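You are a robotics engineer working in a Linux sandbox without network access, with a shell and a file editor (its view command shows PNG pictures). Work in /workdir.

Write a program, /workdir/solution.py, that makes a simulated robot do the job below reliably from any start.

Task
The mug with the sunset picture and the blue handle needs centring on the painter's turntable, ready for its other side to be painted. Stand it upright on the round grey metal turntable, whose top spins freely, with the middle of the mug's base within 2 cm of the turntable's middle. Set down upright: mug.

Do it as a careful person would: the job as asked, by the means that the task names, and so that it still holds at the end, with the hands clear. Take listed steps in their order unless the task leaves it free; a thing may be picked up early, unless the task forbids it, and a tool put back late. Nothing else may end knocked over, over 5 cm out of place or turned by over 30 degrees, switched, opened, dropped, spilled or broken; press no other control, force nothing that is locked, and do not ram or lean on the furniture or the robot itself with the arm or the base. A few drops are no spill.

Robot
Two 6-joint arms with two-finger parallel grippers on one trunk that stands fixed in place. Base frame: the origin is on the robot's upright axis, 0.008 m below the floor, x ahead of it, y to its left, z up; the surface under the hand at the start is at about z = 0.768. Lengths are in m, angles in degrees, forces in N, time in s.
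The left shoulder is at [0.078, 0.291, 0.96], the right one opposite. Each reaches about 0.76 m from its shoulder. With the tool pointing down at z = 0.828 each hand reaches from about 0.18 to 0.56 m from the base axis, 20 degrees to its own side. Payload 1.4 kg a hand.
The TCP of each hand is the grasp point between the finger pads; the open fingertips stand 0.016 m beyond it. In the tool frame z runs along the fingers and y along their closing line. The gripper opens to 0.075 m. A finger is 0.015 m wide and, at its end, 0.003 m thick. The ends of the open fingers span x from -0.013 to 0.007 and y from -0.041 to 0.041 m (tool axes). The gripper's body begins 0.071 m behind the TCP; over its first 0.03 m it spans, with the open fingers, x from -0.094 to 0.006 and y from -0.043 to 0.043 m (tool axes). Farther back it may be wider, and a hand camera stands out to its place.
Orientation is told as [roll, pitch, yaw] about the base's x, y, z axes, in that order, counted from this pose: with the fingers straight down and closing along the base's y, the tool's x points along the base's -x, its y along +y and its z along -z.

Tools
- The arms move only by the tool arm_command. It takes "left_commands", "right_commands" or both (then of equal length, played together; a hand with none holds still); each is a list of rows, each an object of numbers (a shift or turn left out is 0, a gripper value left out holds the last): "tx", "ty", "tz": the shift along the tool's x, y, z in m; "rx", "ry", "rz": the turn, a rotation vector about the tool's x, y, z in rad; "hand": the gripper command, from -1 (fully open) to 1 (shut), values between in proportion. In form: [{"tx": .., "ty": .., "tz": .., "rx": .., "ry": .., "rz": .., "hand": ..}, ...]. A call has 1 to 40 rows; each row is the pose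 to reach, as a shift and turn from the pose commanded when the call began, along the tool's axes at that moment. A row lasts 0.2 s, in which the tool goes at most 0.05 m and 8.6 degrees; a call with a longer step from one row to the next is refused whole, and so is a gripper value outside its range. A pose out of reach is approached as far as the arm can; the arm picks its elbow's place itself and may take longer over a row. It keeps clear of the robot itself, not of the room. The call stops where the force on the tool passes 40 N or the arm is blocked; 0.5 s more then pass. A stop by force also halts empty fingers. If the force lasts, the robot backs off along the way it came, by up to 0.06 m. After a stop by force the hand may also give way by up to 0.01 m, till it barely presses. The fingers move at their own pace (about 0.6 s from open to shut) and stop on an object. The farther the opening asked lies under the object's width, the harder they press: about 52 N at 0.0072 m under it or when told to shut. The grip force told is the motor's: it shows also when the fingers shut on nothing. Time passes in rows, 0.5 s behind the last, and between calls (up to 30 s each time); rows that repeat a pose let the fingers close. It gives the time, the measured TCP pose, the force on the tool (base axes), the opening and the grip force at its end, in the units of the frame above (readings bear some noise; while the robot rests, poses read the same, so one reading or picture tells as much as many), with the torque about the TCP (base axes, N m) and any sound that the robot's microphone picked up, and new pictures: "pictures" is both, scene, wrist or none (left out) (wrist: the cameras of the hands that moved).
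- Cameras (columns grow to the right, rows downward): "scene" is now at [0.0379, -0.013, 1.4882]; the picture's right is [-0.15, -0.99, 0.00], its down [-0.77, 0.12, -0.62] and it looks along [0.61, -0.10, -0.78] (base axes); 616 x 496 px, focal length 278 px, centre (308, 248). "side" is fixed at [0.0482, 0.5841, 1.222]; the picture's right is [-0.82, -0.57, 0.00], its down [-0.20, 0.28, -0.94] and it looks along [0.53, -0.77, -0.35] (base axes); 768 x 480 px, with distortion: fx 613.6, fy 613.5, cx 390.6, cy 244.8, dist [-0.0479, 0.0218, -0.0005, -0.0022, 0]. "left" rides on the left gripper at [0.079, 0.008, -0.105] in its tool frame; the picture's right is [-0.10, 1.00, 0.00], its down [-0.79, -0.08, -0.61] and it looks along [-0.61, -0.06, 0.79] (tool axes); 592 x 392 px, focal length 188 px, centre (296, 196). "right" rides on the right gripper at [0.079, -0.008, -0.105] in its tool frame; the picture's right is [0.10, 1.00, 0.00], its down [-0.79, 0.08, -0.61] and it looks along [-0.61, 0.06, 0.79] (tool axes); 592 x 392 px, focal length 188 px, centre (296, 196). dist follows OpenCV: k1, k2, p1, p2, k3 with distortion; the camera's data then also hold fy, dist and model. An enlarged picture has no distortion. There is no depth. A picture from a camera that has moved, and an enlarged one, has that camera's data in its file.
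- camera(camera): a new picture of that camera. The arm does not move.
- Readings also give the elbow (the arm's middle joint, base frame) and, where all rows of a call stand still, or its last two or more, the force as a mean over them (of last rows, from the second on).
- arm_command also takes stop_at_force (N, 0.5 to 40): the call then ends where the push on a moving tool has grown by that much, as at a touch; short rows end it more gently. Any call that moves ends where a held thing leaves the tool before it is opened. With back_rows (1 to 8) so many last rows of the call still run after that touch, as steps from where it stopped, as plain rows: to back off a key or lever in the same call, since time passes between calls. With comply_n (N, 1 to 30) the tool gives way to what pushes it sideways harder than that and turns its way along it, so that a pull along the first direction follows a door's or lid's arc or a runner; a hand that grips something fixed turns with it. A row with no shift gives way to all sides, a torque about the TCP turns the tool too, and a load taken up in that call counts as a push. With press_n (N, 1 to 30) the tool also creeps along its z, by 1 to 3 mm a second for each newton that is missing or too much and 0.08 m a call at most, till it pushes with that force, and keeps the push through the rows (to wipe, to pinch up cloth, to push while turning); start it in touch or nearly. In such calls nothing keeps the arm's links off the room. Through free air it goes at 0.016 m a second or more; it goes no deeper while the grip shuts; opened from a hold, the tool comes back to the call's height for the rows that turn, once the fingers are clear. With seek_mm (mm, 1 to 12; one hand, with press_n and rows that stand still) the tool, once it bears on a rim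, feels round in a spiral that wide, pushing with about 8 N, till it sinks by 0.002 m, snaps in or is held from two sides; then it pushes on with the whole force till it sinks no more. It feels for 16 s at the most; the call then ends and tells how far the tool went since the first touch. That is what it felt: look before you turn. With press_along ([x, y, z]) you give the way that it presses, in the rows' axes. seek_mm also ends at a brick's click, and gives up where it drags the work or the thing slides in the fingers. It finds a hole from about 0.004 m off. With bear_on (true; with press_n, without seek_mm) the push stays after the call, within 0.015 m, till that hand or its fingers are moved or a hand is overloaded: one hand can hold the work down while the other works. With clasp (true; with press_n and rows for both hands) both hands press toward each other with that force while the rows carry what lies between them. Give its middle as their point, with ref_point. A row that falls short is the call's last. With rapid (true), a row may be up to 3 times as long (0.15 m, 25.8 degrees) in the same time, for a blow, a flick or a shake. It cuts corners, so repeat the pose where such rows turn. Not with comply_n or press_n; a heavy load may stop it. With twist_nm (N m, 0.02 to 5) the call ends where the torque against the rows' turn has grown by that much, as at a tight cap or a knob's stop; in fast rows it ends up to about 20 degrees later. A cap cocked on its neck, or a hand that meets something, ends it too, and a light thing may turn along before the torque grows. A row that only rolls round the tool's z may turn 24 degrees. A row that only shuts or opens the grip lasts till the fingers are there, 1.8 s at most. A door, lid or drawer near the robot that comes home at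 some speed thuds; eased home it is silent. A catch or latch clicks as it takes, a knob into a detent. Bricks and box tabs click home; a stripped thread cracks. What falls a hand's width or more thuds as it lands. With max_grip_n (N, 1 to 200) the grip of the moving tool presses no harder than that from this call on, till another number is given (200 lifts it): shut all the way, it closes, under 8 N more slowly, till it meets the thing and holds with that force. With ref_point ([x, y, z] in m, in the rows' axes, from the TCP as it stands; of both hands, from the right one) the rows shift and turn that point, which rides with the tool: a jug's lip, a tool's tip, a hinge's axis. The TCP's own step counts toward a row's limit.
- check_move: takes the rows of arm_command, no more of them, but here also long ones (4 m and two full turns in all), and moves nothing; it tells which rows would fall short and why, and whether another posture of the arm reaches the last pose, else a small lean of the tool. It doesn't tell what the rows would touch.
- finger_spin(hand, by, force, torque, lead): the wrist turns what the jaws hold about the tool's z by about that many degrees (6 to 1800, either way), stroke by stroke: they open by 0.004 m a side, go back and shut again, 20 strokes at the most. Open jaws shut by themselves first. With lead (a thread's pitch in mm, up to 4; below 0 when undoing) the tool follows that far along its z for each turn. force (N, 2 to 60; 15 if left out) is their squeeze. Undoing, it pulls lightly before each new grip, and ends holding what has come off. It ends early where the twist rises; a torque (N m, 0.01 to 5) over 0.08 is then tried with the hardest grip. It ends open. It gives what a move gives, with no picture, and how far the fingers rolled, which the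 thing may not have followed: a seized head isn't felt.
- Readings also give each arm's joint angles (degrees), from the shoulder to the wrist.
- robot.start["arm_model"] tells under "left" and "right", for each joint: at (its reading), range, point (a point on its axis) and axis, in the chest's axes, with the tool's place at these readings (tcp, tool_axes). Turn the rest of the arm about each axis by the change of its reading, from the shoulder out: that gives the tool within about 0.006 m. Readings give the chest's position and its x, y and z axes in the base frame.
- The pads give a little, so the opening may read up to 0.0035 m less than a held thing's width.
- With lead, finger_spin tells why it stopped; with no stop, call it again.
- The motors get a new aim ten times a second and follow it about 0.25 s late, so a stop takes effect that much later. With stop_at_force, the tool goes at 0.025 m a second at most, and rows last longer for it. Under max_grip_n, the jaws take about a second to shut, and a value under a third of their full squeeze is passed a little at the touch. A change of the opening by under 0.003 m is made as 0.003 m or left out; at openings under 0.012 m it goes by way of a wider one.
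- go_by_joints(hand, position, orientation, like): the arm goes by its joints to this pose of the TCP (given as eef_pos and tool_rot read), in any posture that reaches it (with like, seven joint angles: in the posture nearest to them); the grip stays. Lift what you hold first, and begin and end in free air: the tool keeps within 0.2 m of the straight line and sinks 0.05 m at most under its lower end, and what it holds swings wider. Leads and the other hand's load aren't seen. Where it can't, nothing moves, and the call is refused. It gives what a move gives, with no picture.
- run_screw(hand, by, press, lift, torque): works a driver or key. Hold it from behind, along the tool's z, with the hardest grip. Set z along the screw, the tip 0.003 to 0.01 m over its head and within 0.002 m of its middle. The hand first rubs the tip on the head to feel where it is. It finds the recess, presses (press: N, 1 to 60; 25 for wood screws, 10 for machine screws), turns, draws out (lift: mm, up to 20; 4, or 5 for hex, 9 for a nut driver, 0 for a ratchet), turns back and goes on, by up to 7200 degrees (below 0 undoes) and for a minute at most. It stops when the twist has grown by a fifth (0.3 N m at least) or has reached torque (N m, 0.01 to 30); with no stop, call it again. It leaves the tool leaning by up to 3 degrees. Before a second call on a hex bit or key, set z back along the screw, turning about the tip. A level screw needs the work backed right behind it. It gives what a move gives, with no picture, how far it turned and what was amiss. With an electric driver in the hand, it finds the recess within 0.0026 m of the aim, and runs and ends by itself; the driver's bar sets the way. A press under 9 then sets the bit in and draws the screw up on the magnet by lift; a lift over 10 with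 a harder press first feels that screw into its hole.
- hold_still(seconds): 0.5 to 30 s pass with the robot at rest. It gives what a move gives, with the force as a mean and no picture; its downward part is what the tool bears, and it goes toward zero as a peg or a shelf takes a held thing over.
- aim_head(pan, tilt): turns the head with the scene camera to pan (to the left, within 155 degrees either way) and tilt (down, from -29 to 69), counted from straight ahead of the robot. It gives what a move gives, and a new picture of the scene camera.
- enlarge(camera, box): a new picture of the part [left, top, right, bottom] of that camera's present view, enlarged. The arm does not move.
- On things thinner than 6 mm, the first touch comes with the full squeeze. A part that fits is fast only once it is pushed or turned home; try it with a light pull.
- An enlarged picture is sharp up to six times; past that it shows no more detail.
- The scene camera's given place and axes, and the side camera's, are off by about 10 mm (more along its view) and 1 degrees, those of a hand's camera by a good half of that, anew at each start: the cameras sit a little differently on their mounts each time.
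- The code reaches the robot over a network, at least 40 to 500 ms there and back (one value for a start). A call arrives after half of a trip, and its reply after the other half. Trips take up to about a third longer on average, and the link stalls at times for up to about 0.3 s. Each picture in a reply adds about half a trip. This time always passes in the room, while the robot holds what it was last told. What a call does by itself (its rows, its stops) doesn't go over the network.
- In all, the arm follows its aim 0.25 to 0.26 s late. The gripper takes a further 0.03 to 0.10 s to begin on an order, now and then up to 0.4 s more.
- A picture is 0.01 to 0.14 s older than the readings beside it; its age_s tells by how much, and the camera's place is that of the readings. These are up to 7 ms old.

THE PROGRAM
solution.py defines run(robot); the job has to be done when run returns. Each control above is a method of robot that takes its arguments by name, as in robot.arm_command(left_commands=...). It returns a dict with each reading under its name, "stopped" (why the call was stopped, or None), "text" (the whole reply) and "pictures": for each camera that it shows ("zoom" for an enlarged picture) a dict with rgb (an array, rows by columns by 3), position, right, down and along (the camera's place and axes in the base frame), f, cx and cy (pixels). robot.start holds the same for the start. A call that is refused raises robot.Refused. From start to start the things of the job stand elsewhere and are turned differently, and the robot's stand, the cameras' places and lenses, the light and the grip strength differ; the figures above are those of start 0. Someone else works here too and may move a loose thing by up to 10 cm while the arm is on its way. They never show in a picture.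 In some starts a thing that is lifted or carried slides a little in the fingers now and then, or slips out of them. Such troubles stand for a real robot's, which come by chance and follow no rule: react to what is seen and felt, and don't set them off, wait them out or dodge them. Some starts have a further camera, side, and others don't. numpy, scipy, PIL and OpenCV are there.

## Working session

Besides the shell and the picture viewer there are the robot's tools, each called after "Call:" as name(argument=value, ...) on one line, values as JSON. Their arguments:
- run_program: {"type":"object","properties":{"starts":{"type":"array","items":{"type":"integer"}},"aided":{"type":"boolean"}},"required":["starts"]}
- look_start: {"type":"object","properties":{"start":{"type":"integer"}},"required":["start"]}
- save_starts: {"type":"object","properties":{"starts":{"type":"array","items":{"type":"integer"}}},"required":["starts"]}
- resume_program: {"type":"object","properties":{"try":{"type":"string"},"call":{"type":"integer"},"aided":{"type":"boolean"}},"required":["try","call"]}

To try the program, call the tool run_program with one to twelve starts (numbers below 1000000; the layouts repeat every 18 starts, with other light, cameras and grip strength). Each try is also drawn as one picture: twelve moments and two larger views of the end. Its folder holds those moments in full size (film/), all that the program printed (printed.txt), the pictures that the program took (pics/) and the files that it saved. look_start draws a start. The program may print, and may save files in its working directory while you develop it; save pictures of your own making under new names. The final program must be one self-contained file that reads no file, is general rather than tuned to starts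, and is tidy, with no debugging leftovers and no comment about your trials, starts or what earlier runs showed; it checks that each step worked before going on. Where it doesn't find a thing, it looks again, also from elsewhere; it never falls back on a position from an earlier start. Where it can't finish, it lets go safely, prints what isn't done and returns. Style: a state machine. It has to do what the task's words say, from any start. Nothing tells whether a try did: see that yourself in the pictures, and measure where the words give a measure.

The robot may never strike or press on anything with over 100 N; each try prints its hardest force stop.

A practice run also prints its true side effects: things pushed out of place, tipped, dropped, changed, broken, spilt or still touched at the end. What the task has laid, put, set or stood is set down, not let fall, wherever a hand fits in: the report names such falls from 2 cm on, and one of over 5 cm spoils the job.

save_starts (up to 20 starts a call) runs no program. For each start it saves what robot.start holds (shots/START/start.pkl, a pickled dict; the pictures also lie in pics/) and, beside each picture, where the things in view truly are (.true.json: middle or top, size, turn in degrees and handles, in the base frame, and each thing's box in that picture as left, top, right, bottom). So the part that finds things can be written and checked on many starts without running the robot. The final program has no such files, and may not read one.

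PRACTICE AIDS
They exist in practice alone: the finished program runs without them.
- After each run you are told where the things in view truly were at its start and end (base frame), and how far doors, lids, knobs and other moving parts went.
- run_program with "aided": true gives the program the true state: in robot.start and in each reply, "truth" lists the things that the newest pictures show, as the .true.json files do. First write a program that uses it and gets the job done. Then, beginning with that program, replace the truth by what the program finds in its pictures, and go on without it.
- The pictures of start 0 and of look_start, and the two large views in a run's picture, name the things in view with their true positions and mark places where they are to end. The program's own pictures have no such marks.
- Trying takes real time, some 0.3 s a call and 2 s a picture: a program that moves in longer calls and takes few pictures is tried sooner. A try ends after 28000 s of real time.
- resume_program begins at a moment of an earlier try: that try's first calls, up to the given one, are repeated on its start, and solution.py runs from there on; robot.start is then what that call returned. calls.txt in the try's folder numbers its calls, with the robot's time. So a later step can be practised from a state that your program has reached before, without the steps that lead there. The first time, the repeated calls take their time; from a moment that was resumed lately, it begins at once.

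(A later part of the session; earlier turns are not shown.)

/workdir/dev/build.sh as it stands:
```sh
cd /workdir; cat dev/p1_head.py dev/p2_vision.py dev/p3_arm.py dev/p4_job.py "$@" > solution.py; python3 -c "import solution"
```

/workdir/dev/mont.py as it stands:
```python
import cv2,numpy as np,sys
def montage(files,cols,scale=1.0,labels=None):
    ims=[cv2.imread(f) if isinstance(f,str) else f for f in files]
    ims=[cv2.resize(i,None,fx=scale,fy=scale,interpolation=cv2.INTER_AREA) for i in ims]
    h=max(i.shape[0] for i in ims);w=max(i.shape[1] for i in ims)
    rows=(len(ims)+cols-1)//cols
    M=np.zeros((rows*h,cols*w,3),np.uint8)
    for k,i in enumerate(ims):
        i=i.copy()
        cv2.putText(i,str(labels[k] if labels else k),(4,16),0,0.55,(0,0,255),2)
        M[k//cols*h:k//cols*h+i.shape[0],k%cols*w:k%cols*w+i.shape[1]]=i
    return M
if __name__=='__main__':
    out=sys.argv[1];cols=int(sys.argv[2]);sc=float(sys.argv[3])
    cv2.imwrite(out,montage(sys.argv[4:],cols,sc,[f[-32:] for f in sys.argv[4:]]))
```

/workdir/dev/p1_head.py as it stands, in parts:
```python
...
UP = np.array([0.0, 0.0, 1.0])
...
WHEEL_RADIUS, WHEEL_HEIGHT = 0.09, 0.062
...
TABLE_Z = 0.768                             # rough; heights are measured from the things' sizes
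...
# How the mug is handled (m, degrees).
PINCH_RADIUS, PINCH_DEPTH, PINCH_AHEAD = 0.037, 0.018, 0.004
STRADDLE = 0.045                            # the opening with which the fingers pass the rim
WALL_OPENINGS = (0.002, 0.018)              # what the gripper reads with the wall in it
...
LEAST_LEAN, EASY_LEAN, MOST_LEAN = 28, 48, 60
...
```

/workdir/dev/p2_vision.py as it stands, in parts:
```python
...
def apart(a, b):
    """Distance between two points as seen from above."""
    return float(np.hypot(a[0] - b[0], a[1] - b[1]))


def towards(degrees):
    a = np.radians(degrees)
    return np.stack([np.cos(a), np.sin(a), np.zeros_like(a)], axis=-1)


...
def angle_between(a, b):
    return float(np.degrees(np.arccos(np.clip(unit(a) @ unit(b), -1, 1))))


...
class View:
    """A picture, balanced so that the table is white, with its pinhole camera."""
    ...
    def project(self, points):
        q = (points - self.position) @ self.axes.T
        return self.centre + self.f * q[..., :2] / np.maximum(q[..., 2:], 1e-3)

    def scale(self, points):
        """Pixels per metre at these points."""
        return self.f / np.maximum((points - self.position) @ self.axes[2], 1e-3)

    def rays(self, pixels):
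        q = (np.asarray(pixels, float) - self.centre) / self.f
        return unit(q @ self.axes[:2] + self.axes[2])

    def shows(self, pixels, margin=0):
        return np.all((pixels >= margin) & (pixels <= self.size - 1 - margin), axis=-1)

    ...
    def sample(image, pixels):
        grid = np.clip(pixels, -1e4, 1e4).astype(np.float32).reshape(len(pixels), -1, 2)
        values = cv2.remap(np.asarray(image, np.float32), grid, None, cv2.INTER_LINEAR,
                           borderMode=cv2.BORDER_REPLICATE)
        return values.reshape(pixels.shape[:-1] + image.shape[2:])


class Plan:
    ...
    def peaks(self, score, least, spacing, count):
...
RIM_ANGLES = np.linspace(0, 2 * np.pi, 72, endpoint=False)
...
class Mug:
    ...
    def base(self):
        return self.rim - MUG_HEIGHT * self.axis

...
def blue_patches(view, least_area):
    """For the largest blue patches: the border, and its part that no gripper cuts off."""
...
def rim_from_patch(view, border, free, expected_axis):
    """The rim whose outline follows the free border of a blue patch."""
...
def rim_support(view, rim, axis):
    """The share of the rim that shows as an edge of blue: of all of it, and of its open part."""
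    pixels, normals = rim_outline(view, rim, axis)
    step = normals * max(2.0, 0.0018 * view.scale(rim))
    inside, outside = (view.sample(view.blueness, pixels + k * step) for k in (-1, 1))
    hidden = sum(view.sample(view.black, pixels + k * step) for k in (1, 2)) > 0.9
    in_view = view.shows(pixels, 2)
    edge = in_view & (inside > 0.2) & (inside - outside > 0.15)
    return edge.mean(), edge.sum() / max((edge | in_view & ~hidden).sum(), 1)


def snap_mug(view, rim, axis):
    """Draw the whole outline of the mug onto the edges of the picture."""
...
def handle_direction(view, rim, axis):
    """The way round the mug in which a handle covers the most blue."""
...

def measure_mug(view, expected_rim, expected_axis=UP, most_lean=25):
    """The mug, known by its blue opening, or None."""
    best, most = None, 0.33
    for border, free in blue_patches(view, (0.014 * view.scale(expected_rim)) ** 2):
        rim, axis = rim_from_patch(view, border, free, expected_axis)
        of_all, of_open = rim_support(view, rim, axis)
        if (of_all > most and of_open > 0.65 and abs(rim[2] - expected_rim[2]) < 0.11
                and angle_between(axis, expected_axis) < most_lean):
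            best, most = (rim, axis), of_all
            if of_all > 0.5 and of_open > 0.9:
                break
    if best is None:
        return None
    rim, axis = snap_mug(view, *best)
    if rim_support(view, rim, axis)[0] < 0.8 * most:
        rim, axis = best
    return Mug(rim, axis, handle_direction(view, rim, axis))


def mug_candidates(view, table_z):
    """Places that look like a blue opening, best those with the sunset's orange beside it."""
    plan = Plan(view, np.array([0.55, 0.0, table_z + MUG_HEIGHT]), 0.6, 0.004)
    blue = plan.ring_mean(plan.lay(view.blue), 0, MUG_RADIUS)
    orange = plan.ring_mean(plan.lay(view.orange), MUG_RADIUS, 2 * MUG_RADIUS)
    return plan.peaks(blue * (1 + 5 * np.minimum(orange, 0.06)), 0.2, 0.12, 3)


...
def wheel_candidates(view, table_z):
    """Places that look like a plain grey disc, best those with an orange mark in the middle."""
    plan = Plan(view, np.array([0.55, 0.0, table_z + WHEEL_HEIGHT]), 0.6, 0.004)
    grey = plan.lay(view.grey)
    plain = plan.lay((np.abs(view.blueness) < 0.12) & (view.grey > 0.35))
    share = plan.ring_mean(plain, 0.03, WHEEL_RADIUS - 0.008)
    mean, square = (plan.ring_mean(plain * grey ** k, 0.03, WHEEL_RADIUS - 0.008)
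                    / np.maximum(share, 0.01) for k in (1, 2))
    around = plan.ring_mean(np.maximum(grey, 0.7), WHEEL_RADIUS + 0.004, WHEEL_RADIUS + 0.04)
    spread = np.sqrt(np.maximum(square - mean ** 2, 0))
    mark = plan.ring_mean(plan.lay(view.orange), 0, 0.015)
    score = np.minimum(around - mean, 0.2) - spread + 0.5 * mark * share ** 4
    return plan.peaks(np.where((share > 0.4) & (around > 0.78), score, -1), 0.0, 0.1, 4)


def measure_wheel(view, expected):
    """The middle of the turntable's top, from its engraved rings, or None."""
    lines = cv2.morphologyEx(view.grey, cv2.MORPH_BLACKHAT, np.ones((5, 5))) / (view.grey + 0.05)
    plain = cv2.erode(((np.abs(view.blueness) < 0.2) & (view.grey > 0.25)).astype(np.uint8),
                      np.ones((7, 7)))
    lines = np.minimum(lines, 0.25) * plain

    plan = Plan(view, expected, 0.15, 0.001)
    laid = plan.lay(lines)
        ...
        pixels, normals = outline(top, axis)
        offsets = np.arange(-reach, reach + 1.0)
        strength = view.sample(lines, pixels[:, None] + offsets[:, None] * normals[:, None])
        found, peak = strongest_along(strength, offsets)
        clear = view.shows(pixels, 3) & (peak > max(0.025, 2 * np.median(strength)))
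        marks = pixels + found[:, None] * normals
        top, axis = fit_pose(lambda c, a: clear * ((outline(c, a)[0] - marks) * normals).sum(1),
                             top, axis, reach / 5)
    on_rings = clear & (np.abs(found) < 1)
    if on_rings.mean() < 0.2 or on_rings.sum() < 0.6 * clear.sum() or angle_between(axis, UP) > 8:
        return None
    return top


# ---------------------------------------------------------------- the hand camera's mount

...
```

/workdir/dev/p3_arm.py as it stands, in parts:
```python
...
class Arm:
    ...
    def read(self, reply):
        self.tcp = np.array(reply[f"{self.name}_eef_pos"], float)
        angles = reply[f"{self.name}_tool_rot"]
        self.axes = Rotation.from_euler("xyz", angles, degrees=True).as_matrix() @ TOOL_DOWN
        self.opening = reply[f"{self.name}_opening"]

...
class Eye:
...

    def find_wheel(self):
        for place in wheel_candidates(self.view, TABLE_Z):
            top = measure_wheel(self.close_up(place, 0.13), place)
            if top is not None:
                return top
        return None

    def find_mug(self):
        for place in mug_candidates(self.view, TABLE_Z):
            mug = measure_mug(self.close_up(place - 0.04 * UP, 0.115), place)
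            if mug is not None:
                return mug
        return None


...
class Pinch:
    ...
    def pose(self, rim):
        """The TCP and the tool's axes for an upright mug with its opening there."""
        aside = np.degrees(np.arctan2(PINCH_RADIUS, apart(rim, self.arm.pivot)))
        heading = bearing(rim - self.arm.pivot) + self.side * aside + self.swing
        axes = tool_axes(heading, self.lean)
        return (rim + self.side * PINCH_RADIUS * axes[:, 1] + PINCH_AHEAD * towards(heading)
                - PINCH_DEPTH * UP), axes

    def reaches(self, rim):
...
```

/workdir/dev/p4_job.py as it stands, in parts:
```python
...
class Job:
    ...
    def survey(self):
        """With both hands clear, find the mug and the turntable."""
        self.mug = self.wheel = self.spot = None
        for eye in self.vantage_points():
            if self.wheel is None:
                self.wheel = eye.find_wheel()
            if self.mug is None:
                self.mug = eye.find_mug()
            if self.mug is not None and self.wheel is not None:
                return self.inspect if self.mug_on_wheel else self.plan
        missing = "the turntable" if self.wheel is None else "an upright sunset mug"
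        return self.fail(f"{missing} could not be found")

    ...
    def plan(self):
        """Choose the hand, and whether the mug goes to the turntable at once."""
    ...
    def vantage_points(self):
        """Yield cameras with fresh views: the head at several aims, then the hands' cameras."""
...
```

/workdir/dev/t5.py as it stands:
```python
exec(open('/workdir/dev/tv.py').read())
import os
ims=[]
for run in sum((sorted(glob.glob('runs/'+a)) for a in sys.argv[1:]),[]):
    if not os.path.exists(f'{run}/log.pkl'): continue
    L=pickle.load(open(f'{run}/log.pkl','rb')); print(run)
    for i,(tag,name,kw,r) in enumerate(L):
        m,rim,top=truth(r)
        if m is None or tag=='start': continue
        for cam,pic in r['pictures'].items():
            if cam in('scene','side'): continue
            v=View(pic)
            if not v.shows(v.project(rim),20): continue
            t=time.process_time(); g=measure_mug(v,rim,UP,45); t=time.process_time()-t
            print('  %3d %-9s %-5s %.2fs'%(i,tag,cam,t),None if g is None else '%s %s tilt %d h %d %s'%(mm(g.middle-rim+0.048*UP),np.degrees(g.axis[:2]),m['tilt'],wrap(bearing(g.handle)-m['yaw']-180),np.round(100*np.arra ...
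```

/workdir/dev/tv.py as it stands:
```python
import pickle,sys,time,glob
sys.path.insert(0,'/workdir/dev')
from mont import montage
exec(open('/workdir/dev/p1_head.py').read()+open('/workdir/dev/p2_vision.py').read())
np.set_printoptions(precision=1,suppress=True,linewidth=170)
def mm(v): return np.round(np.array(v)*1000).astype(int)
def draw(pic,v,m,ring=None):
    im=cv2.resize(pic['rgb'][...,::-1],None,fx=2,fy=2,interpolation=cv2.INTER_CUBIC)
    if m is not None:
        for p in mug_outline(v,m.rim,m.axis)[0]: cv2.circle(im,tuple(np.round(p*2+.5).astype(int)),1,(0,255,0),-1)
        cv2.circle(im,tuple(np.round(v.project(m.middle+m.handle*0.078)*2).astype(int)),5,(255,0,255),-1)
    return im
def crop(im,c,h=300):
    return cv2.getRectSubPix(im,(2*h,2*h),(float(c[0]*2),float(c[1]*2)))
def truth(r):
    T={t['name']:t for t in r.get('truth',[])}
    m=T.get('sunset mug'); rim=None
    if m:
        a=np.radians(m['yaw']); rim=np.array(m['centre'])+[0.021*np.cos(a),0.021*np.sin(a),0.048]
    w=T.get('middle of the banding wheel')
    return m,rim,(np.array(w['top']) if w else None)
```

```bash
cd /workdir && python3 - <<'EOF'
s=open('dev/p2_vision.py').read()
s=s.replace('''    hidden = sum(view.sample(view.black, pixels + k * step) for k in (1, 2)) > 0.9
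    in_view = view.shows(pixels, 2)
    edge = in_view & (inside > 0.2) & (inside - outside > 0.15)
    return edge.mean(), edge.sum() / max((edge | in_view & ~hidden).sum(), 1)
''','''    hidden = sum(view.sample(view.black, pixels + k * step) for k in (1, 2)) > 0.9
    in_view = view.shows(pixels, 2) & ~hidden
    edge = in_view & (inside > 0.2) & (inside - outside > 0.15)
    return edge.mean(), edge.sum() / max(in_view.sum(), 1)
''')
old=s[s.index('def measure_mug'):s.index('def mug_candidates')]
new='''def measure_mug(view, expected_rim, expected_axis=UP, most_lean=25):
    """The mug, known by its blue opening, or None."""
    def merit(pose):
        rim, axis = pose
        of_all, of_open = rim_support(view, rim, axis)
        likely = (of_all > 0.3 and of_open > 0.7 and abs(rim[2] - expected_rim[2]) < 0.11
                  and angle_between(axis, expected_axis) < most_lean)
        return likely * view.scale(rim) * of_all * of_open ** 3

    poses = [rim_from_patch(view, border, free, expected_axis)
             for border, free in blue_patches(view, (0.014 * view.scale(expected_rim)) ** 2)]
    best = max(poses, key=merit, default=None)
    if best is None or merit(best) == 0:
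        return None
    snapped = snap_mug(view, *best)
    rim, axis = snapped if merit(snapped) > 0.6 * merit(best) else best
    return Mug(rim, axis, handle_direction(view, rim, axis))


'''
s=s.replace(old,new)
open('dev/p2_vision.py','w').write(s)
EOF
python3 dev/t5.py '006*' '007*' | awk '{print}' | cut -c1-110 | grep -v "100. 100" 
```

```text
runs/006_start0
    8 approach  zoom  0.14s [12 11  2] [-0.4 -1.3] tilt 0 h 4 [ 93. 100.]
   10 approach  left  0.10s [ -6 -19  15] [-0.3  5.9] tilt 0 h -1 [ 96. 100.]
   14 straddle  zoom  0.15s [12 11  2] [-0.4 -1.3] tilt 0 h 4 [88. 98.]
   16 straddle  zoom  0.16s [12 11  2] [-0.4 -1.2] tilt 0 h 4 [ 71. 100.]
   20 lift      zoom  0.15s [13 10  2] [-0.2  1.5] tilt 2 h 4 [ 75. 100.]
   22 carry     zoom  0.16s [11 12  3] [-0.9  0.4] tilt 1 h 1 [ 79. 100.]
   24 align     zoom  0.16s [ 8 13  7] [-1.   0.8] tilt 2 h 0 [79. 98.]
   27 align     zoom  0.16s [ 8 14  7] [-0.3  0.2] tilt 1 h 0 [ 79. 100.]
   31 set_down  zoom  0.16s [ 8 14  7] [-0.3 -0.1] tilt 1 h 0 [ 79. 100.]
runs/006_start14
    5 survey    zoom  0.15s [ 7 -7 -1] [ 0.4 -0.6] tilt 0 h -1 [ 78. 100.]
    8 approach  right 0.10s [4 0 2] [0.  0.1] tilt 0 h 2 [97. 97.]
    9 approach  zoom  0.15s [ 7 -7 -2] [ 0.4 -0.5] tilt 0 h -1 [ 79. 100.]
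   11 approach  right 0.09s [4 0 2] [ 0.2 -0.4] tilt 0 h 3 [97. 97.]
   12 approach  zoom  0.15s [ 7 -7 -2] [ 0.3 -0.5] tilt 0 h -1 [ 72. 100.]
   14 approach  right 0.09s [5 0 1] [ 0.3 -0.3] tilt 0 h 0 [97. 97.]
   15 approach  zoom  0.15s [ 8 -7 -3] [ 0.3 -0.5] tilt 0 h -1 [ 69. 100.]
   17 approach  right 0.09s [5 0 2] [ 0.2 -0.2] tilt 0 h 3 [99. 99.]
   21 straddle  zoom  0.15s [ 8 -7 -3] [ 0.3 -0.6] tilt 0 h -1 [ 72. 100.]
   23 straddle  zoom  0.16s [ 8 -7 -3] [ 0.3 -0.6] tilt 0 h -1 [ 65. 100.]
   29 lift      zoom  0.15s [ 6 -6  1] [-1.3  8.4] tilt 9 h 2 [75. 98.]
   31 align     zoom  0.15s [ 8 -5 -1] [-1.3  1.7] tilt 3 h 0 [ 90. 100.]
   34 align     zoom  0.10s [ 6 -5 -1] [-0.9  1.2] tilt 2 h -2 [ 90. 100.]
   38 set_down  zoom  0.10s [ 7 -6 -1] [ 0.4 -0.3] tilt 0 h 0 [ 90. 100.]
   54 straddle  zoom  0.09s [ 7 -6 -1] [ 0.3 -0.4] tilt 0 h 0 [86. 98.]
   56 straddle  zoom  0.10s [ 7 -6 -2] [ 0.3 -0.4] tilt 0 h 0 [ 69. 100.]
   61 lift      zoom  0.10s [ 6 -5 -2] [0.7 0.7] tilt 1 h -2 [74. 98.]
   63 carry     zoom  0.10s [ 8 -5 -2] [0.1 0.1] tilt 0 h -2 [ 78. 100.]
   66 align     zoom  0.16s [ 9 -5 -1] [-0.6  0.2] tilt 1 h 1 [78. 89.]
   69 align     zoom  0.17s [ 9 -5 -2] [0. 0.] tilt 1 h 1 [78. 93.]
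   72 set_down  zoom  0.18s [ 9 -5 -1] [0.5 0.1] tilt 0 h 1 [78. 95.]
  110 survey    left  0.11s [ 13  -6 -17] [ 1.9 -1.3] tilt 0 h -1 [53. 97.]
  116 survey    left  0.10s None
  120 survey    zoom  0.10s None
runs/006_start5
    7 approach  left  0.09s [ 1 -7  6] [-2.4 -0.7] tilt 0 h -3 [ 97. 100.]
    8 approach  zoom  0.14s [ 4 -9 -8] [ 0.1 -0.2] tilt 0 h 2 [ 94. 100.]
   14 straddle  zoom  0.16s [ 4 -9 -8] [ 0.2 -0.1] tilt 0 h 2 [79. 98.]
   16 straddle  zoom  0.16s [ 4 -9 -8] [ 0.2 -0.1] tilt 0 h 2 [64. 98.]
   21 lift      zoom  0.16s [ 4 -9 -8] [0.6 0.5] tilt 1 h 0 [ 68. 100.]
   24 carry     zoom  0.16s [ 6 -9 -8] [-0.5  0.1] tilt 1 h 0 [71. 98.]
   26 align     zoom  0.16s [ 7 -9 -8] [-0.1  0.6] tilt 1 h 1 [75. 96.]
   30 align     zoom  0.15s [ 6 -9 -8] [-0.2  0.2] tilt 1 h 1 [75. 98.]
   33 set_down  zoom  0.15s [ 6 -9 -7] [0.4 0. ] tilt 0 h 0 [75. 98.]
runs/007_start1
    7 approach  left  0.13s [  9 -22  10] [-3.3  0.9] tilt 0 h -2 [ 99. 100.]
    8 approach  zoom  0.21s [-6 -8 -8] [ 0.7 -1.1] tilt 0 h 0 [72. 90.]
   11 approach  zoom  0.13s [-6 -8 -8] [ 0.7 -0.9] tilt 0 h 0 [ 99. 100.]
   13 approach  left  0.16s [  8 -16  10] [-3.7  0.7] tilt 0 h 0 [ 94. 100.]
   17 straddle  zoom  0.16s [-6 -8 -8] [ 0.6 -1.2] tilt 0 h 0 [ 88. 100.]
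   19 straddle  zoom  0.16s [-5 -8 -9] [ 0.6 -1.1] tilt 0 h 0 [ 75. 100.]
   24 shot      zoom  0.13s [-112 -161  -79] [4.5 3.3] tilt 3 h 94 [31. 92.]
runs/007_start11
    7 approach  left  0.10s [-1 -1 -5] [-1.7  1. ] tilt 0 h -5 [ 96. 100.]
   10 approach  left  0.09s [-1  0 -5] [-1.5  0.6] tilt 0 h -1 [ 97. 100.]
   14 straddle  zoom  0.14s [-5 -6 -6] [ 0.7 -0. ] tilt 0 h -1 [ 89. 100.]
   16 straddle  zoom  0.15s [-5 -6 -6] [0.7 0. ] tilt 0 h -1 [ 71. 100.]
   21 shot      zoom  0.06s [ 7 -1 -1] [-1.9  1.6] tilt 1 h 8 [72. 95.]
runs/007_start3
   13 approach  left  0.06s [-10   5   6] [-1.9  1.2] tilt 0 h 9 [ 90. 100.]
   14 approach  zoom  0.15s [ 0 15 -1] [ 0.4 -0.7] tilt 0 h 0 [89. 98.]
   20 straddle  zoom  0.15s [ 0 15 -1] [ 0.4 -0.7] tilt 0 h 0 [ 76. 100.]
   22 straddle  zoom  0.15s [ 0 15 -1] [ 0.3 -0.7] tilt 0 h 0 [ 62. 100.]
   27 shot      zoom  0.14s [ 12 -12  -5] [-1.8  1.1] tilt 0 h -4 [39. 97.]
runs/007_start7
   14 straddle  zoom  0.16s [  0 -13 -10] [0.7 0.7] tilt 0 h 1 [ 81. 100.]
   16 straddle  zoom  0.15s [  0 -13 -10] [0.7 0.7] tilt 0 h 1 [68. 98.]
   21 shot      zoom  0.13s [1 2 2] [0.1 1.5] tilt 2 h -6 [ 60. 100.]
```

```bash
cd /workdir && cat > dev/t6.py <<'EOF'
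exec(open('/workdir/dev/tv.py').read())
ims=[]
for run in ('006_start0','006_start5','006_start14'):
    L=pickle.load(open(f'runs/{run}/log.pkl','rb')); print(run); n=0; seen=False
    for i,(tag,name,kw,r) in enumerate(L):
        m,rim,top=truth(r)
        if 'scene' in r['pictures'] and top is not None and rim is not None and apart(rim,top)<0.05:
            v=View(r['pictures']['scene']); c=wheel_candidates(v,TABLE_Z)
            print(i,kw,[mm(x-top) for x in c])
            if n<1:
                im=r['pictures']['scene']['rgb'][...,::-1].copy()
                for x in c: cv2.circle(im,tuple(v.project(x).astype(int)),5,(0,255,0),2)
                ims.append(im); n+=1
        if tag=='inspect' and 'zoom' in r['pictures'] or (run=='006_start0' and i==40): ims.append(r['pictures']['zoom']['rgb'][...,::-1])
cv2.imwrite('dev/m1.png',montage(ims[0::2]+ims[1::2],3,0.85))
EOF
python3 dev/t6.py
```

```text
006_start0
35 {'pan': 0, 'tilt': 52} [array([445, 166,   0]), array([-355,    2,    0]), array([ 493, -162,    0]), array([-351, -138,    0])]
44 {'pan': 25, 'tilt': 48} [array([437, 166,   0]), array([-355,   18,    0]), array([-355,  -82,    0]), array([ 481, -162,    0])]
49 {'pan': -25, 'tilt': 48} [array([457, 166,   0]), array([  17, -722,    0]), array([-351,  -30,    0]), array([ 497, -170,    0])]
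52 {'pan': 39.56484779475612, 'tilt': 68} [array([421, 166,   0]), array([ 465, -158,    0]), array([-367,   54,    0]), array([-375, -294,    0])]
55 {'pan': 0, 'tilt': 36} [array([457, 170,   0]), array([-351, -266,    0]), array([-351, -366,    0]), array([-347,   -2,    0])]
006_start5
38 {'pan': 0, 'tilt': 52} [array([406, 102,  12]), array([-650, -462,   12]), array([-370,   54,   12]), array([-386, -238,   12])]
40 {'pan': -99.23738900563963, 'tilt': 60.18561999058349} [array([-646, -450,   12]), array([-554, -690,   12]), array([-418, -398,   12]), array([-406, -298,   12])]
42 {'pan': 34.47386968385401, 'tilt': 59.32827266627092} [array([402, 106,  12]), array([522,  34,  12]), array([-394, -274,   12]), array([ 434, -206,   12])]
49 {'pan': 25, 'tilt': 48} [array([414, 106,  12]), array([522,  38,  12]), array([-382, -218,   12]), array([-366,   82,   12])]
54 {'pan': -25, 'tilt': 48} [array([406, 102,  12]), array([-386, -242,   12]), array([-370,   34,   12]), array([ -6, -14,  12])]
006_start14
77 {'pan': 0, 'tilt': 52} [array([  32, -700,   16]), array([400, 144,  16]), array([-360,  -40,   16]), array([-360,   72,   16])]
86 {'pan': 25, 'tilt': 48} [array([424, 152,  16]), array([-360, -372,   16]), array([-356,  -56,   16]), array([-356,   44,   16])]
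88 {'pan': -60.46682133098093, 'tilt': 61.80265137707144} [array([-376,  -24,   16]), array([-380,   84,   16]), array([-364, -132,   16]), array([-376, -344,   16])]
91 {'pan': 42.56927939917743, 'tilt': 64.6566650706176} [array([396, 148,  16]), array([-564,  264,   16]), array([-372,  112,   16]), array([-368, -268,   16])]
93 {'pan': -25, 'tilt': 48} [array([400, 140,  16]), array([-356,  -40,   16]), array([-364, -324,   16]), array([-352, -216,   16])]
98 {'pan': 0, 'tilt': 36} [array([412, 148,  16]), array([  36, -700,   16]), array([-344, -204,   16]), array([-344, -432,   16])]
101 {'pan': -31.15420459919144, 'tilt': 68} [array([388, 136,  16]), array([-372,   48,   16]), array([-368, -108,   16]), array([-372, -320,   16])]
104 {'pan': 0, 'tilt': 66} [array([  28, -700,   16]), array([396, 140,  16]), array([-368,   76,   16]), array([-368,  -24,   16])]
```

View /workdir/dev/m1.png

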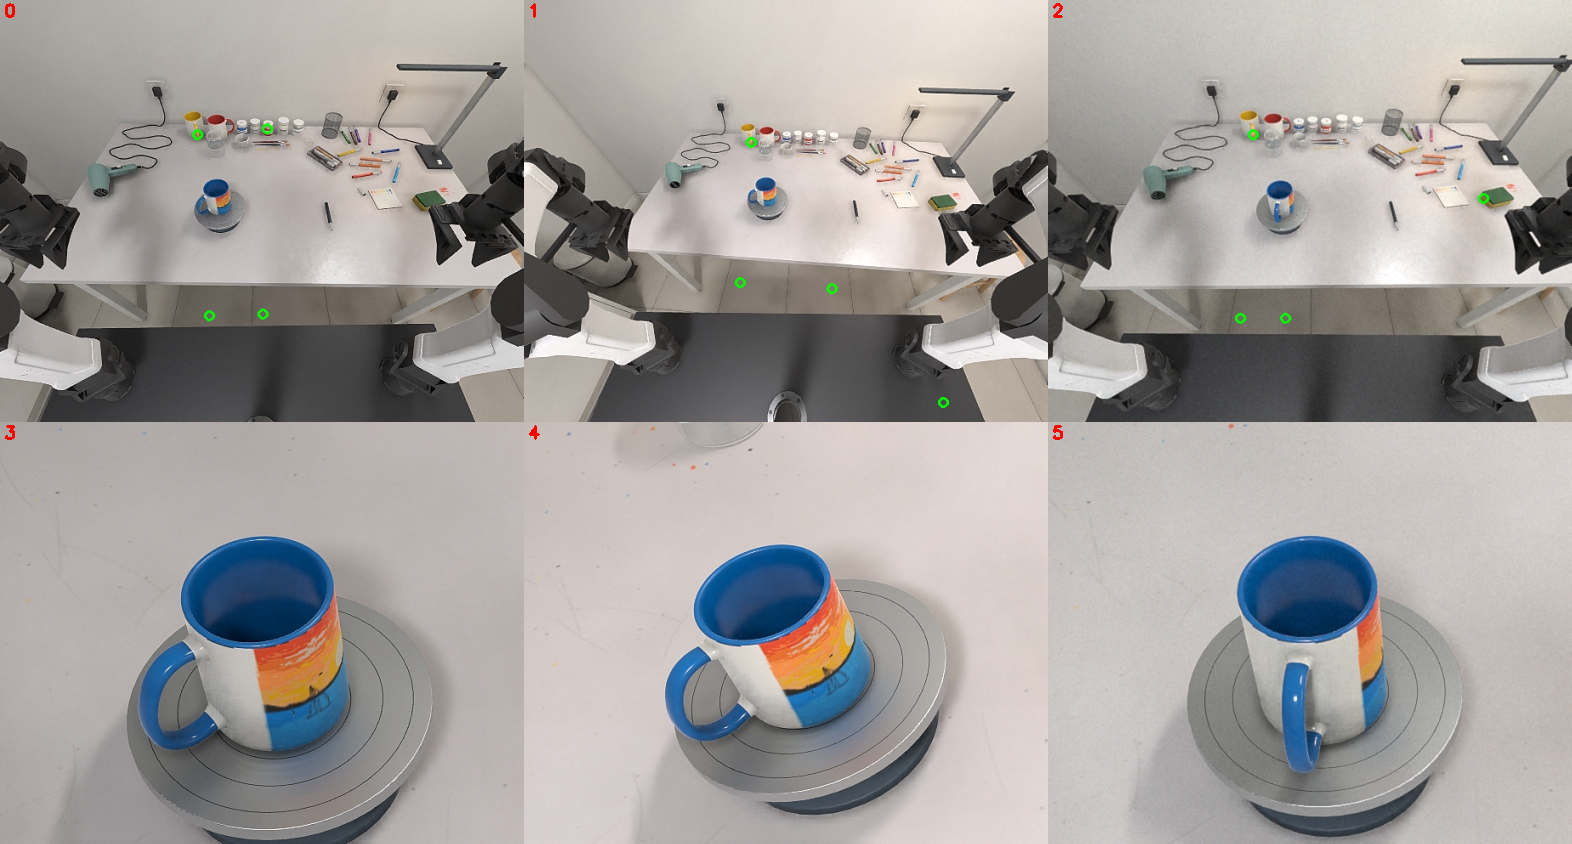

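```bash
cd /workdir && cat > dev/t7.py <<'EOF'
exec(open('/workdir/dev/tv.py').read())
src=open('/workdir/dev/p2_vision.py').read()
src=src[src.index('def measure_wheel'):src.index("# ---------------------------------------------------------------- the hand camera")]
src=src.replace("    if on_rings.mean()","    print('      on %.2f of clear %.2f lean %.1f peak %.3f med %.4f side %.4f'%(on_rings.mean(),on_rings.sum()/max(1,clear.sum()),angle_between(axis,UP),np.median(peak[on_rings]) if on_rings.any() else 0,np.median(strength),np.mean(strength[on_rings][:,[0,1,-2,-1]]) if on_rings.any() else 0),on_rings.reshape(3,-1).mean(1)*100,end=' ')\n    if on_rings.mean()")
exec(src)
import os
for run in sum((sorted(glob.glob('runs/'+a)) for a in sys.argv[1:]),[]):
    L=pickle.load(open(f'{run}/log.pkl','rb')); print(run); T=None
    for i,(tag,name,kw,r) in enumerate(L):
        m,rim,top=truth(r)
        if top is not None: T=top
        if 'zoom' in r['pictures'] and tag!='shot':
            v=View(r['pictures']['zoom'])
            vis=v.shows(v.project(T),30)
            ray=v.rays(v.size/2); c=v.position+ray*(0.83-v.position[2])/ray[2]
            w=measure_wheel(v,T if vis else c); print(i,tag,kw['camera'],'VIS' if vis else 'no',None if w is None else mm(w-T))
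EOF
python3 dev/t7.py '006*'
```

```text
runs/006_start0
      on 0.99 of clear 1.00 lean 0.9 peak 0.234 med 0.0087 side 0.0034 [100.   98.6  98.6] 4 survey scene VIS [ 8 14  7]
      on 0.02 of clear 0.31 lean 12.2 peak 0.197 med 0.0010 side 0.0053 [5.6 0.  0. ] 5 survey scene no None
      on 0.00 of clear 0.00 lean 8.1 peak 0.000 med 0.0031 side 0.0000 [0. 0. 0.] 8 approach scene no None
      on 0.03 of clear 0.40 lean 17.8 peak 0.226 med 0.0013 side 0.0034 [4.2 4.2 0. ] 14 straddle scene no None
      on 0.02 of clear 0.38 lean 12.3 peak 0.208 med 0.0012 side 0.0068 [5.6 1.4 0. ] 16 straddle scene no None
      on 0.00 of clear 0.00 lean 19.3 peak 0.000 med 0.0013 side 0.0000 [0. 0. 0.] 20 lift scene no None
      on 0.02 of clear 0.21 lean 0.8 peak 0.122 med 0.0004 side 0.0057 [0.  1.4 4.2] 22 carry scene no None
      on 0.68 of clear 0.99 lean 0.9 peak 0.231 med 0.0031 side 0.0038 [63.9 65.3 75. ] 24 align scene VIS [ 8 14  7]
      on 0.63 of clear 0.96 lean 0.9 peak 0.229 med 0.0019 side 0.0031 [51.4 66.7 70.8] 27 align scene VIS [ 8 14  7]
      on 0.57 of clear 0.97 lean 0.9 peak 0.224 med 0.0008 side 0.0047 [41.7 68.1 62.5] 31 set_down scene VIS [ 8 14  7]
      on 0.19 of clear 0.43 lean 1.0 peak 0.105 med 0.0024 side 0.0168 [33.3 15.3  6.9] 36 survey scene no None
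      on 0.02 of clear 0.38 lean 23.0 peak 0.250 med 0.0030 side 0.0050 [6.9 0.  0. ] 37 survey scene no None
      on 0.16 of clear 0.40 lean 2.8 peak 0.170 med 0.0014 side 0.0418 [19.4 18.1  9.7] 38 survey scene no None
      on 0.02 of clear 0.27 lean 12.3 peak 0.027 med 0.0034 side 0.0029 [0.  4.2 1.4] 39 survey scene no None
      on 0.57 of clear 0.97 lean 0.9 peak 0.231 med 0.0006 side 0.0040 [40.3 68.1 62.5] 40 survey scene VIS [ 8 14  7]
      on 0.26 of clear 0.60 lean 1.4 peak 0.082 med 0.0025 side 0.0137 [48.6 20.8  8.3] 45 survey scene no None
      on 0.01 of clear 0.18 lean 13.9 peak 0.250 med 0.0021 side 0.0303 [2.8 1.4 0. ] 46 survey scene no None
      on 0.02 of clear 0.29 lean 7.3 peak 0.250 med 0.0033 side 0.0062 [0.  6.9 0. ] 47 survey scene no None
      on 0.07 of clear 0.44 lean 1.6 peak 0.250 med 0.0011 side 0.0391 [13.9  4.2  2.8] 48 survey scene no None
      on 0.19 of clear 0.51 lean 1.0 peak 0.140 med 0.0023 side 0.0142 [40.3  6.9 11.1] 50 survey scene no None
      on 0.09 of clear 0.46 lean 7.9 peak 0.248 med 0.0015 side 0.0446 [15.3  5.6  5.6] 51 survey scene no None
      on 0.01 of clear 0.25 lean 13.1 peak 0.033 med 0.0028 side 0.0038 [1.4 1.4 0. ] 53 survey scene no None
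      on 0.12 of clear 0.33 lean 2.6 peak 0.202 med 0.0008 side 0.0352 [18.1 12.5  5.6] 54 survey scene no None
      on 0.14 of clear 0.42 lean 7.2 peak 0.160 med 0.0017 side 0.0162 [19.4 16.7  5.6] 56 survey scene no None
runs/006_start14
      on 1.00 of clear 1.00 lean 0.1 peak 0.165 med 0.0120 side 0.0049 [ 98.6 100.  100. ] 4 survey scene VIS [ 8 -5  0]
      on 0.05 of clear 0.45 lean 2.0 peak 0.135 med 0.0004 side 0.0104 [11.1  2.8  0. ] 5 survey scene no None
      on 0.08 of clear 0.74 lean 2.6 peak 0.091 med 0.0008 side 0.0137 [16.7  5.6  1.4] 9 approach scene no None
      on 0.06 of clear 0.56 lean 2.9 peak 0.147 med 0.0006 side 0.0112 [13.9  4.2  1.4] 12 approach scene no None
      on 0.03 of clear 0.29 lean 4.5 peak 0.037 med 0.0014 side 0.0097 [8.3 1.4 0. ] 15 approach scene no None
      on 0.08 of clear 0.45 lean 6.3 peak 0.229 med 0.0017 side 0.0092 [16.7  6.9  1.4] 21 straddle scene no None
      on 0.01 of clear 0.25 lean 11.2 peak 0.184 med 0.0026 side 0.0093 [0.  0.  2.8] 23 straddle scene no None
      on 0.04 of clear 0.32 lean 2.5 peak 0.176 med 0.0011 side 0.0260 [4.2 1.4 6.9] 29 lift scene no None
      on 0.02 of clear 0.21 lean 14.8 peak 0.083 med 0.0068 side 0.0096 [6.9 0.  0. ] 31 align scene no None
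      on 0.04 of clear 0.39 lean 23.6 peak 0.083 med 0.0068 side 0.0061 [9.7 1.4 1.4] 34 align scene no None
      on 0.04 of clear 0.38 lean 20.3 peak 0.088 med 0.0070 side 0.0045 [11.1  0.   0. ] 38 set_down scene no None
      on 1.00 of clear 1.00 lean 0.1 peak 0.165 med 0.0120 side 0.0051 [ 98.6 100.  100. ] 44 survey scene VIS [ 8 -5  0]
      on 0.00 of clear 0.00 lean 0.0 peak 0.000 med 0.1198 side 0.0000 [0. 0. 0.] 45 survey scene no None
      on 0.03 of clear 0.27 lean 19.8 peak 0.038 med 0.0027 side 0.0029 [6.9 1.4 0. ] 48 approach scene no None
      on 0.02 of clear 0.20 lean 14.8 peak 0.034 med 0.0027 side 0.0318 [2.8 2.8 0. ] 54 straddle scene no None
      on 0.01 of clear 0.29 lean 38.6 peak 0.139 med 0.0137 side 0.1247 [1.4 1.4 0. ] 56 straddle scene no None
      on 0.01 of clear 0.67 lean 15.6 peak 0.033 med 0.0083 side 0.0031 [0.  2.8 0. ] 61 lift scene no None
      on 0.08 of clear 0.47 lean 10.8 peak 0.154 med 0.0035 side 0.0061 [12.5  8.3  4.2] 63 carry scene no None
      on 0.73 of clear 0.99 lean 0.2 peak 0.174 med 0.0067 side 0.0048 [62.5 73.6 81.9] 66 align scene VIS [ 8 -5  0]
      on 0.65 of clear 0.98 lean 0.1 peak 0.173 med 0.0037 side 0.0041 [41.7 73.6 79.2] 69 align scene VIS [ 8 -5  0]
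      on 0.51 of clear 0.87 lean 0.1 peak 0.173 med 0.0015 side 0.0048 [ 5.6 68.1 79.2] 72 set_down scene VIS [ 7 -5  0]
      on 0.04 of clear 0.44 lean 9.1 peak 0.148 med 0.0043 side 0.0365 [4.2 1.4 5.6] 78 survey scene no None
      on 0.13 of clear 0.39 lean 2.7 peak 0.078 med 0.0031 side 0.0147 [26.4 11.1  1.4] 79 survey scene no None
      on 0.06 of clear 0.30 lean 7.5 peak 0.033 med 0.0072 side 0.0128 [9.7 6.9 1.4] 80 survey scene no None
      on 0.09 of clear 0.25 lean 1.9 peak 0.042 med 0.0080 side 0.0128 [ 4.2  9.7 12.5] 81 survey scene no None
      on 0.51 of clear 0.88 lean 0.1 peak 0.193 med 0.0020 side 0.0050 [ 6.9 68.1 79.2] 82 survey scene VIS [ 7 -5  0]
      on 0.13 of clear 0.33 lean 2.6 peak 0.084 med 0.0041 side 0.0141 [30.6  6.9  1.4] 87 survey scene no None
      on 0.01 of clear 0.12 lean 8.1 peak 0.026 med 0.0059 side 0.0040 [1.4 2.8 0. ] 89 survey scene no None
      on 0.03 of clear 0.39 lean 10.4 peak 0.250 med 0.0111 side 0.0414 [5.6 1.4 2.8] 90 survey scene no None
      on 0.10 of clear 0.38 lean 4.0 peak 0.033 med 0.0073 side 0.0098 [ 8.3  4.2 16.7] 92 survey scene no None
      on 0.06 of clear 0.25 lean 2.5 peak 0.082 med 0.0037 side 0.0129 [ 5.6 11.1  2.8] 94 survey scene no None
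      on 0.05 of clear 0.33 lean 13.1 peak 0.028 med 0.0088 side 0.0143 [6.9 2.8 4.2] 95 survey scene no None
      on 0.05 of clear 0.30 lean 9.8 peak 0.032 med 0.0074 side 0.0080 [4.2 5.6 4.2] 96 survey scene no None
      on 0.03 of clear 0.25 lean 11.9 peak 0.038 med 0.0081 side 0.0157 [2.8 1.4 4.2] 97 survey scene no None
      on 0.12 of clear 0.41 lean 1.6 peak 0.080 med 0.0027 side 0.0121 [27.8  6.9  1.4] 99 survey scene no None
      on 0.02 of clear 0.31 lean 13.4 peak 0.040 med 0.0029 side 0.0084 [4.2 2.8 0. ] 100 survey scene no None
      on 0.06 of clear 0.40 lean 7.2 peak 0.033 med 0.0067 side 0.0093 [5.6 4.2 6.9] 102 survey scene no None
      on 0.03 of clear 0.35 lean 6.4 peak 0.040 med 0.0040 side 0.0095 [1.4 6.9 1.4] 103 survey scene no None
      on 0.04 of clear 0.44 lean 3.4 peak 0.149 med 0.0040 side 0.0236 [1.4 1.4 8.3] 105 survey scene no None
      on 0.09 of clear 0.37 lean 1.0 peak 0.048 med 0.0035 side 0.0169 [ 6.9 11.1  8.3] 106 survey scene no None
      on 0.03 of clear 0.37 lean 3.6 peak 0.039 med 0.0153 side 0.0143 [4.2 1.4 4.2] 107 survey scene no None
      on 0.06 of clear 0.28 lean 14.6 peak 0.040 med 0.0084 side 0.0080 [2.8 5.6 9.7] 108 survey scene no None
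      on 0.03 of clear 0.50 lean 8.3 peak 0.223 med 0.0029 side 0.0254 [8.3 1.4 0. ] 111 survey left no None
      on 0.13 of clear 0.45 lean 11.1 peak 0.060 med 0.0021 side 0.0111 [22.2 16.7  1.4] 112 survey left no None
      on 0.01 of clear 0.33 lean 1.7 peak 0.126 med 0.0016 side 0.0723 [0.  1.4 1.4] 113 survey left no None
      on 0.12 of clear 0.36 lean 2.3 peak 0.150 med 0.0029 side 0.0136 [ 9.7 23.6  4.2] 114 survey left no None
      on 0.10 of clear 0.33 lean 2.8 peak 0.055 med 0.0007 side 0.0154 [ 8.3  6.9 15.3] 117 survey left no None
      on 0.07 of clear 0.45 lean 0.9 peak 0.068 med 0.0034 side 0.0037 [ 2.8 12.5  5.6] 118 survey left no None
      on 0.04 of clear 0.64 lean 0.7 peak 0.054 med 0.0001 side 0.0075 [11.1  1.4  0. ] 119 survey left no None
      on 0.21 of clear 0.57 lean 10.2 peak 0.057 med 0.0002 side 0.0114 [16.7 22.2 25. ] 120 survey left VIS None
      on 0.06 of clear 0.39 lean 4.0 peak 0.250 med 0.0012 side 0.0168 [4.2 9.7 4.2] 124 survey right no None
      on 0.08 of clear 0.35 lean 3.5 peak 0.200 med 0.0009 side 0.0434 [12.5  2.8  8.3] 125 survey right no None
      on 0.52 of clear 0.95 lean 0.3 peak 0.109 med 0.0006 side 0.0020 [23.6 65.3 68.1] 126 survey right VIS [ 8 -3  1]
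      on 0.50 of clear 0.85 lean 0.2 peak 0.170 med 0.0027 side 0.0046 [ 4.2 68.1 79.2] 128 inspect scene VIS [ 8 -6 -2]
runs/006_start5
      on 0.98 of clear 1.00 lean 0.2 peak 0.180 med 0.0064 side 0.0028 [ 97.2  97.2 100. ] 4 survey scene VIS [ 6 -9 -7]
      on 0.02 of clear 0.42 lean 33.5 peak 0.136 med 0.0012 side 0.0059 [5.6 1.4 0. ] 5 survey scene no None
      on 0.00 of clear 0.08 lean 25.3 peak 0.070 med 0.0011 side 0.0134 [1.4 0.  0. ] 8 approach scene no None
      on 0.02 of clear 0.15 lean 20.7 peak 0.199 med 0.0012 side 0.0115 [2.8 1.4 1.4] 14 straddle scene no None
      on 0.01 of clear 0.15 lean 25.9 peak 0.247 med 0.0013 side 0.0030 [2.8 0.  1.4] 16 straddle scene no None
      on 0.02 of clear 0.38 lean 39.7 peak 0.068 med 0.0011 side 0.0153 [5.6 1.4 0. ] 21 lift scene no None
      on 0.04 of clear 0.33 lean 10.6 peak 0.112 med 0.0007 side 0.0040 [9.7 0.  1.4] 24 carry scene no None
      on 0.67 of clear 0.99 lean 0.2 peak 0.188 med 0.0023 side 0.0028 [61.1 66.7 73.6] 26 align scene VIS [ 6 -9 -7]
      on 0.67 of clear 0.99 lean 0.2 peak 0.184 med 0.0020 side 0.0026 [56.9 68.1 75. ] 30 align scene VIS [ 6 -9 -7]
      on 0.53 of clear 0.93 lean 0.3 peak 0.181 med 0.0006 side 0.0037 [20.8 68.1 69.4] 33 set_down scene VIS [  6 -10  -8]
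      on 0.12 of clear 0.34 lean 3.5 peak 0.101 med 0.0014 side 0.0198 [18.1 16.7  1.4] 39 survey scene no None
      on 0.01 of clear 0.21 lean 17.9 peak 0.250 med 0.0022 side 0.0727 [0.  2.8 1.4] 41 survey scene no None
      on 0.00 of clear 0.07 lean 5.9 peak 0.250 med 0.0014 side 0.0110 [1.4 0.  0. ] 43 survey scene no None
      on 0.00 of clear 1.00 lean 0.1 peak 0.234 med 0.0043 side 0.1032 [0.  0.  1.4] 44 survey scene no None
      on 0.52 of clear 0.95 lean 0.2 peak 0.201 med 0.0002 side 0.0033 [25.  68.1 63.9] 45 survey scene VIS [ 7 -9 -6]
      on 0.16 of clear 0.41 lean 4.9 peak 0.086 med 0.0012 side 0.0185 [31.9 12.5  4.2] 50 survey scene no None
      on 0.09 of clear 0.32 lean 4.7 peak 0.128 med 0.0003 side 0.0362 [ 4.2 11.1 11.1] 51 survey scene no None
      on 0.01 of clear 0.22 lean 18.8 peak 0.250 med 0.0016 side 0.0162 [0.  2.8 0. ] 52 survey scene no None
      on 0.00 of clear 0.00 lean 1.6 peak 0.000 med 0.0050 side 0.0000 [0. 0. 0.] 53 survey scene no None
      on 0.21 of clear 0.48 lean 2.7 peak 0.078 med 0.0009 side 0.0118 [52.8  2.8  6.9] 55 survey scene no None
      on 0.00 of clear 0.00 lean 7.2 peak 0.000 med 0.0050 side 0.0000 [0. 0. 0.] 56 survey scene no None
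      on 0.00 of clear 1.00 lean 0.1 peak 0.028 med 0.0047 side 0.0009 [0.  0.  1.4] 57 survey scene no None
      on 0.54 of clear 0.91 lean 0.2 peak 0.204 med 0.0004 side 0.0026 [22.2 68.1 70.8] 58 survey scene VIS [  4 -10  -7]
      on 0.54 of clear 0.91 lean 0.2 peak 0.208 med 0.0005 side 0.0027 [20.8 68.1 72.2] 60 inspect scene VIS [  4 -10  -7]
```

```bash
cd /workdir && python3 - <<'EOF'
s=open('dev/p2_vision.py').read()
s=s.replace('''    on_rings = clear & (np.abs(found) < 1)
    if on_rings.mean() < 0.2 or on_rings.sum() < 0.6 * clear.sum() or angle_between(axis, UP) > 8:
        return None
''','''    outer = slice(len(RIM_ANGLES), None)
    clear, on_rings = clear[outer], (clear & (np.abs(found) < 1))[outer]
    if on_rings.mean() < 0.3 or on_rings.sum() < 0.7 * clear.sum() or angle_between(axis, UP) > 8:
        return None
''')
s=s.replace('''    return plan.peaks(np.where((share > 0.4) & (around > 0.78), score, -1), 0.0, 0.1, 4)
''','''    near = np.linalg.norm(plan.points[..., :2], axis=2) < 0.95
    return plan.peaks(np.where(near & (share > 0.4) & (around > 0.78), score, -1), 0.0, 0.1, 3)
''')
open('dev/p2_vision.py','w').write(s)

s=open('dev/p3_arm.py').read()
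s=s.replace('''    def find_wheel(self):
        for place in wheel_candidates(self.view, TABLE_Z):
''','''    def find_wheel(self, hints=()):
        for place in [*hints, *wheel_candidates(self.view, TABLE_Z)]:
''')
s=s.replace('''        return (rim + self.side * PINCH_RADIUS * axes[:, 1] + PINCH_AHEAD * towards(heading)
                - PINCH_DEPTH * UP), axes
''','''        ahead = np.interp(self.lean, (LEAST_LEAN, MOST_LEAN), PINCH_AHEAD) * towards(heading)
        return rim + self.side * PINCH_RADIUS * axes[:, 1] + ahead - PINCH_DEPTH * UP, axes
''')
open('dev/p3_arm.py','w').write(s)
s=open('dev/p1_head.py').read()
s=s.replace('''PINCH_RADIUS, PINCH_DEPTH, PINCH_AHEAD = 0.037, 0.018, 0.004
''','''PINCH_RADIUS, PINCH_DEPTH = 0.037, 0.018     # the TCP from the mug's axis and under its rim
PINCH_AHEAD = (-0.0045, 0.0065)             # and along the wall, at the least and the most lean
''')
open('dev/p1_head.py','w').write(s)
s=open('dev/p4_job.py').read()
s=s.replace('''        self.mug = self.wheel = self.spot = None
        for eye in self.vantage_points():
            if self.wheel is None:
                self.wheel = eye.find_wheel()
            if self.mug is None:
                self.mug = eye.find_mug()
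''','''        last_seen = [] if self.wheel is None else [self.wheel]
        self.mug = self.wheel = self.spot = None
        for eye in self.vantage_points():
            if self.mug is None:
                self.mug = eye.find_mug()
            if self.wheel is None:
                raised = self.mug is not None and self.mug.base[2] > TABLE_Z + WHEEL_HEIGHT / 4
                self.wheel = eye.find_wheel(last_seen + [self.mug.base] if raised else last_seen)
''')
open('dev/p4_job.py','w').write(s)
EOF
sh dev/build.sh dev/harness.py
```

```text
(no output)
```

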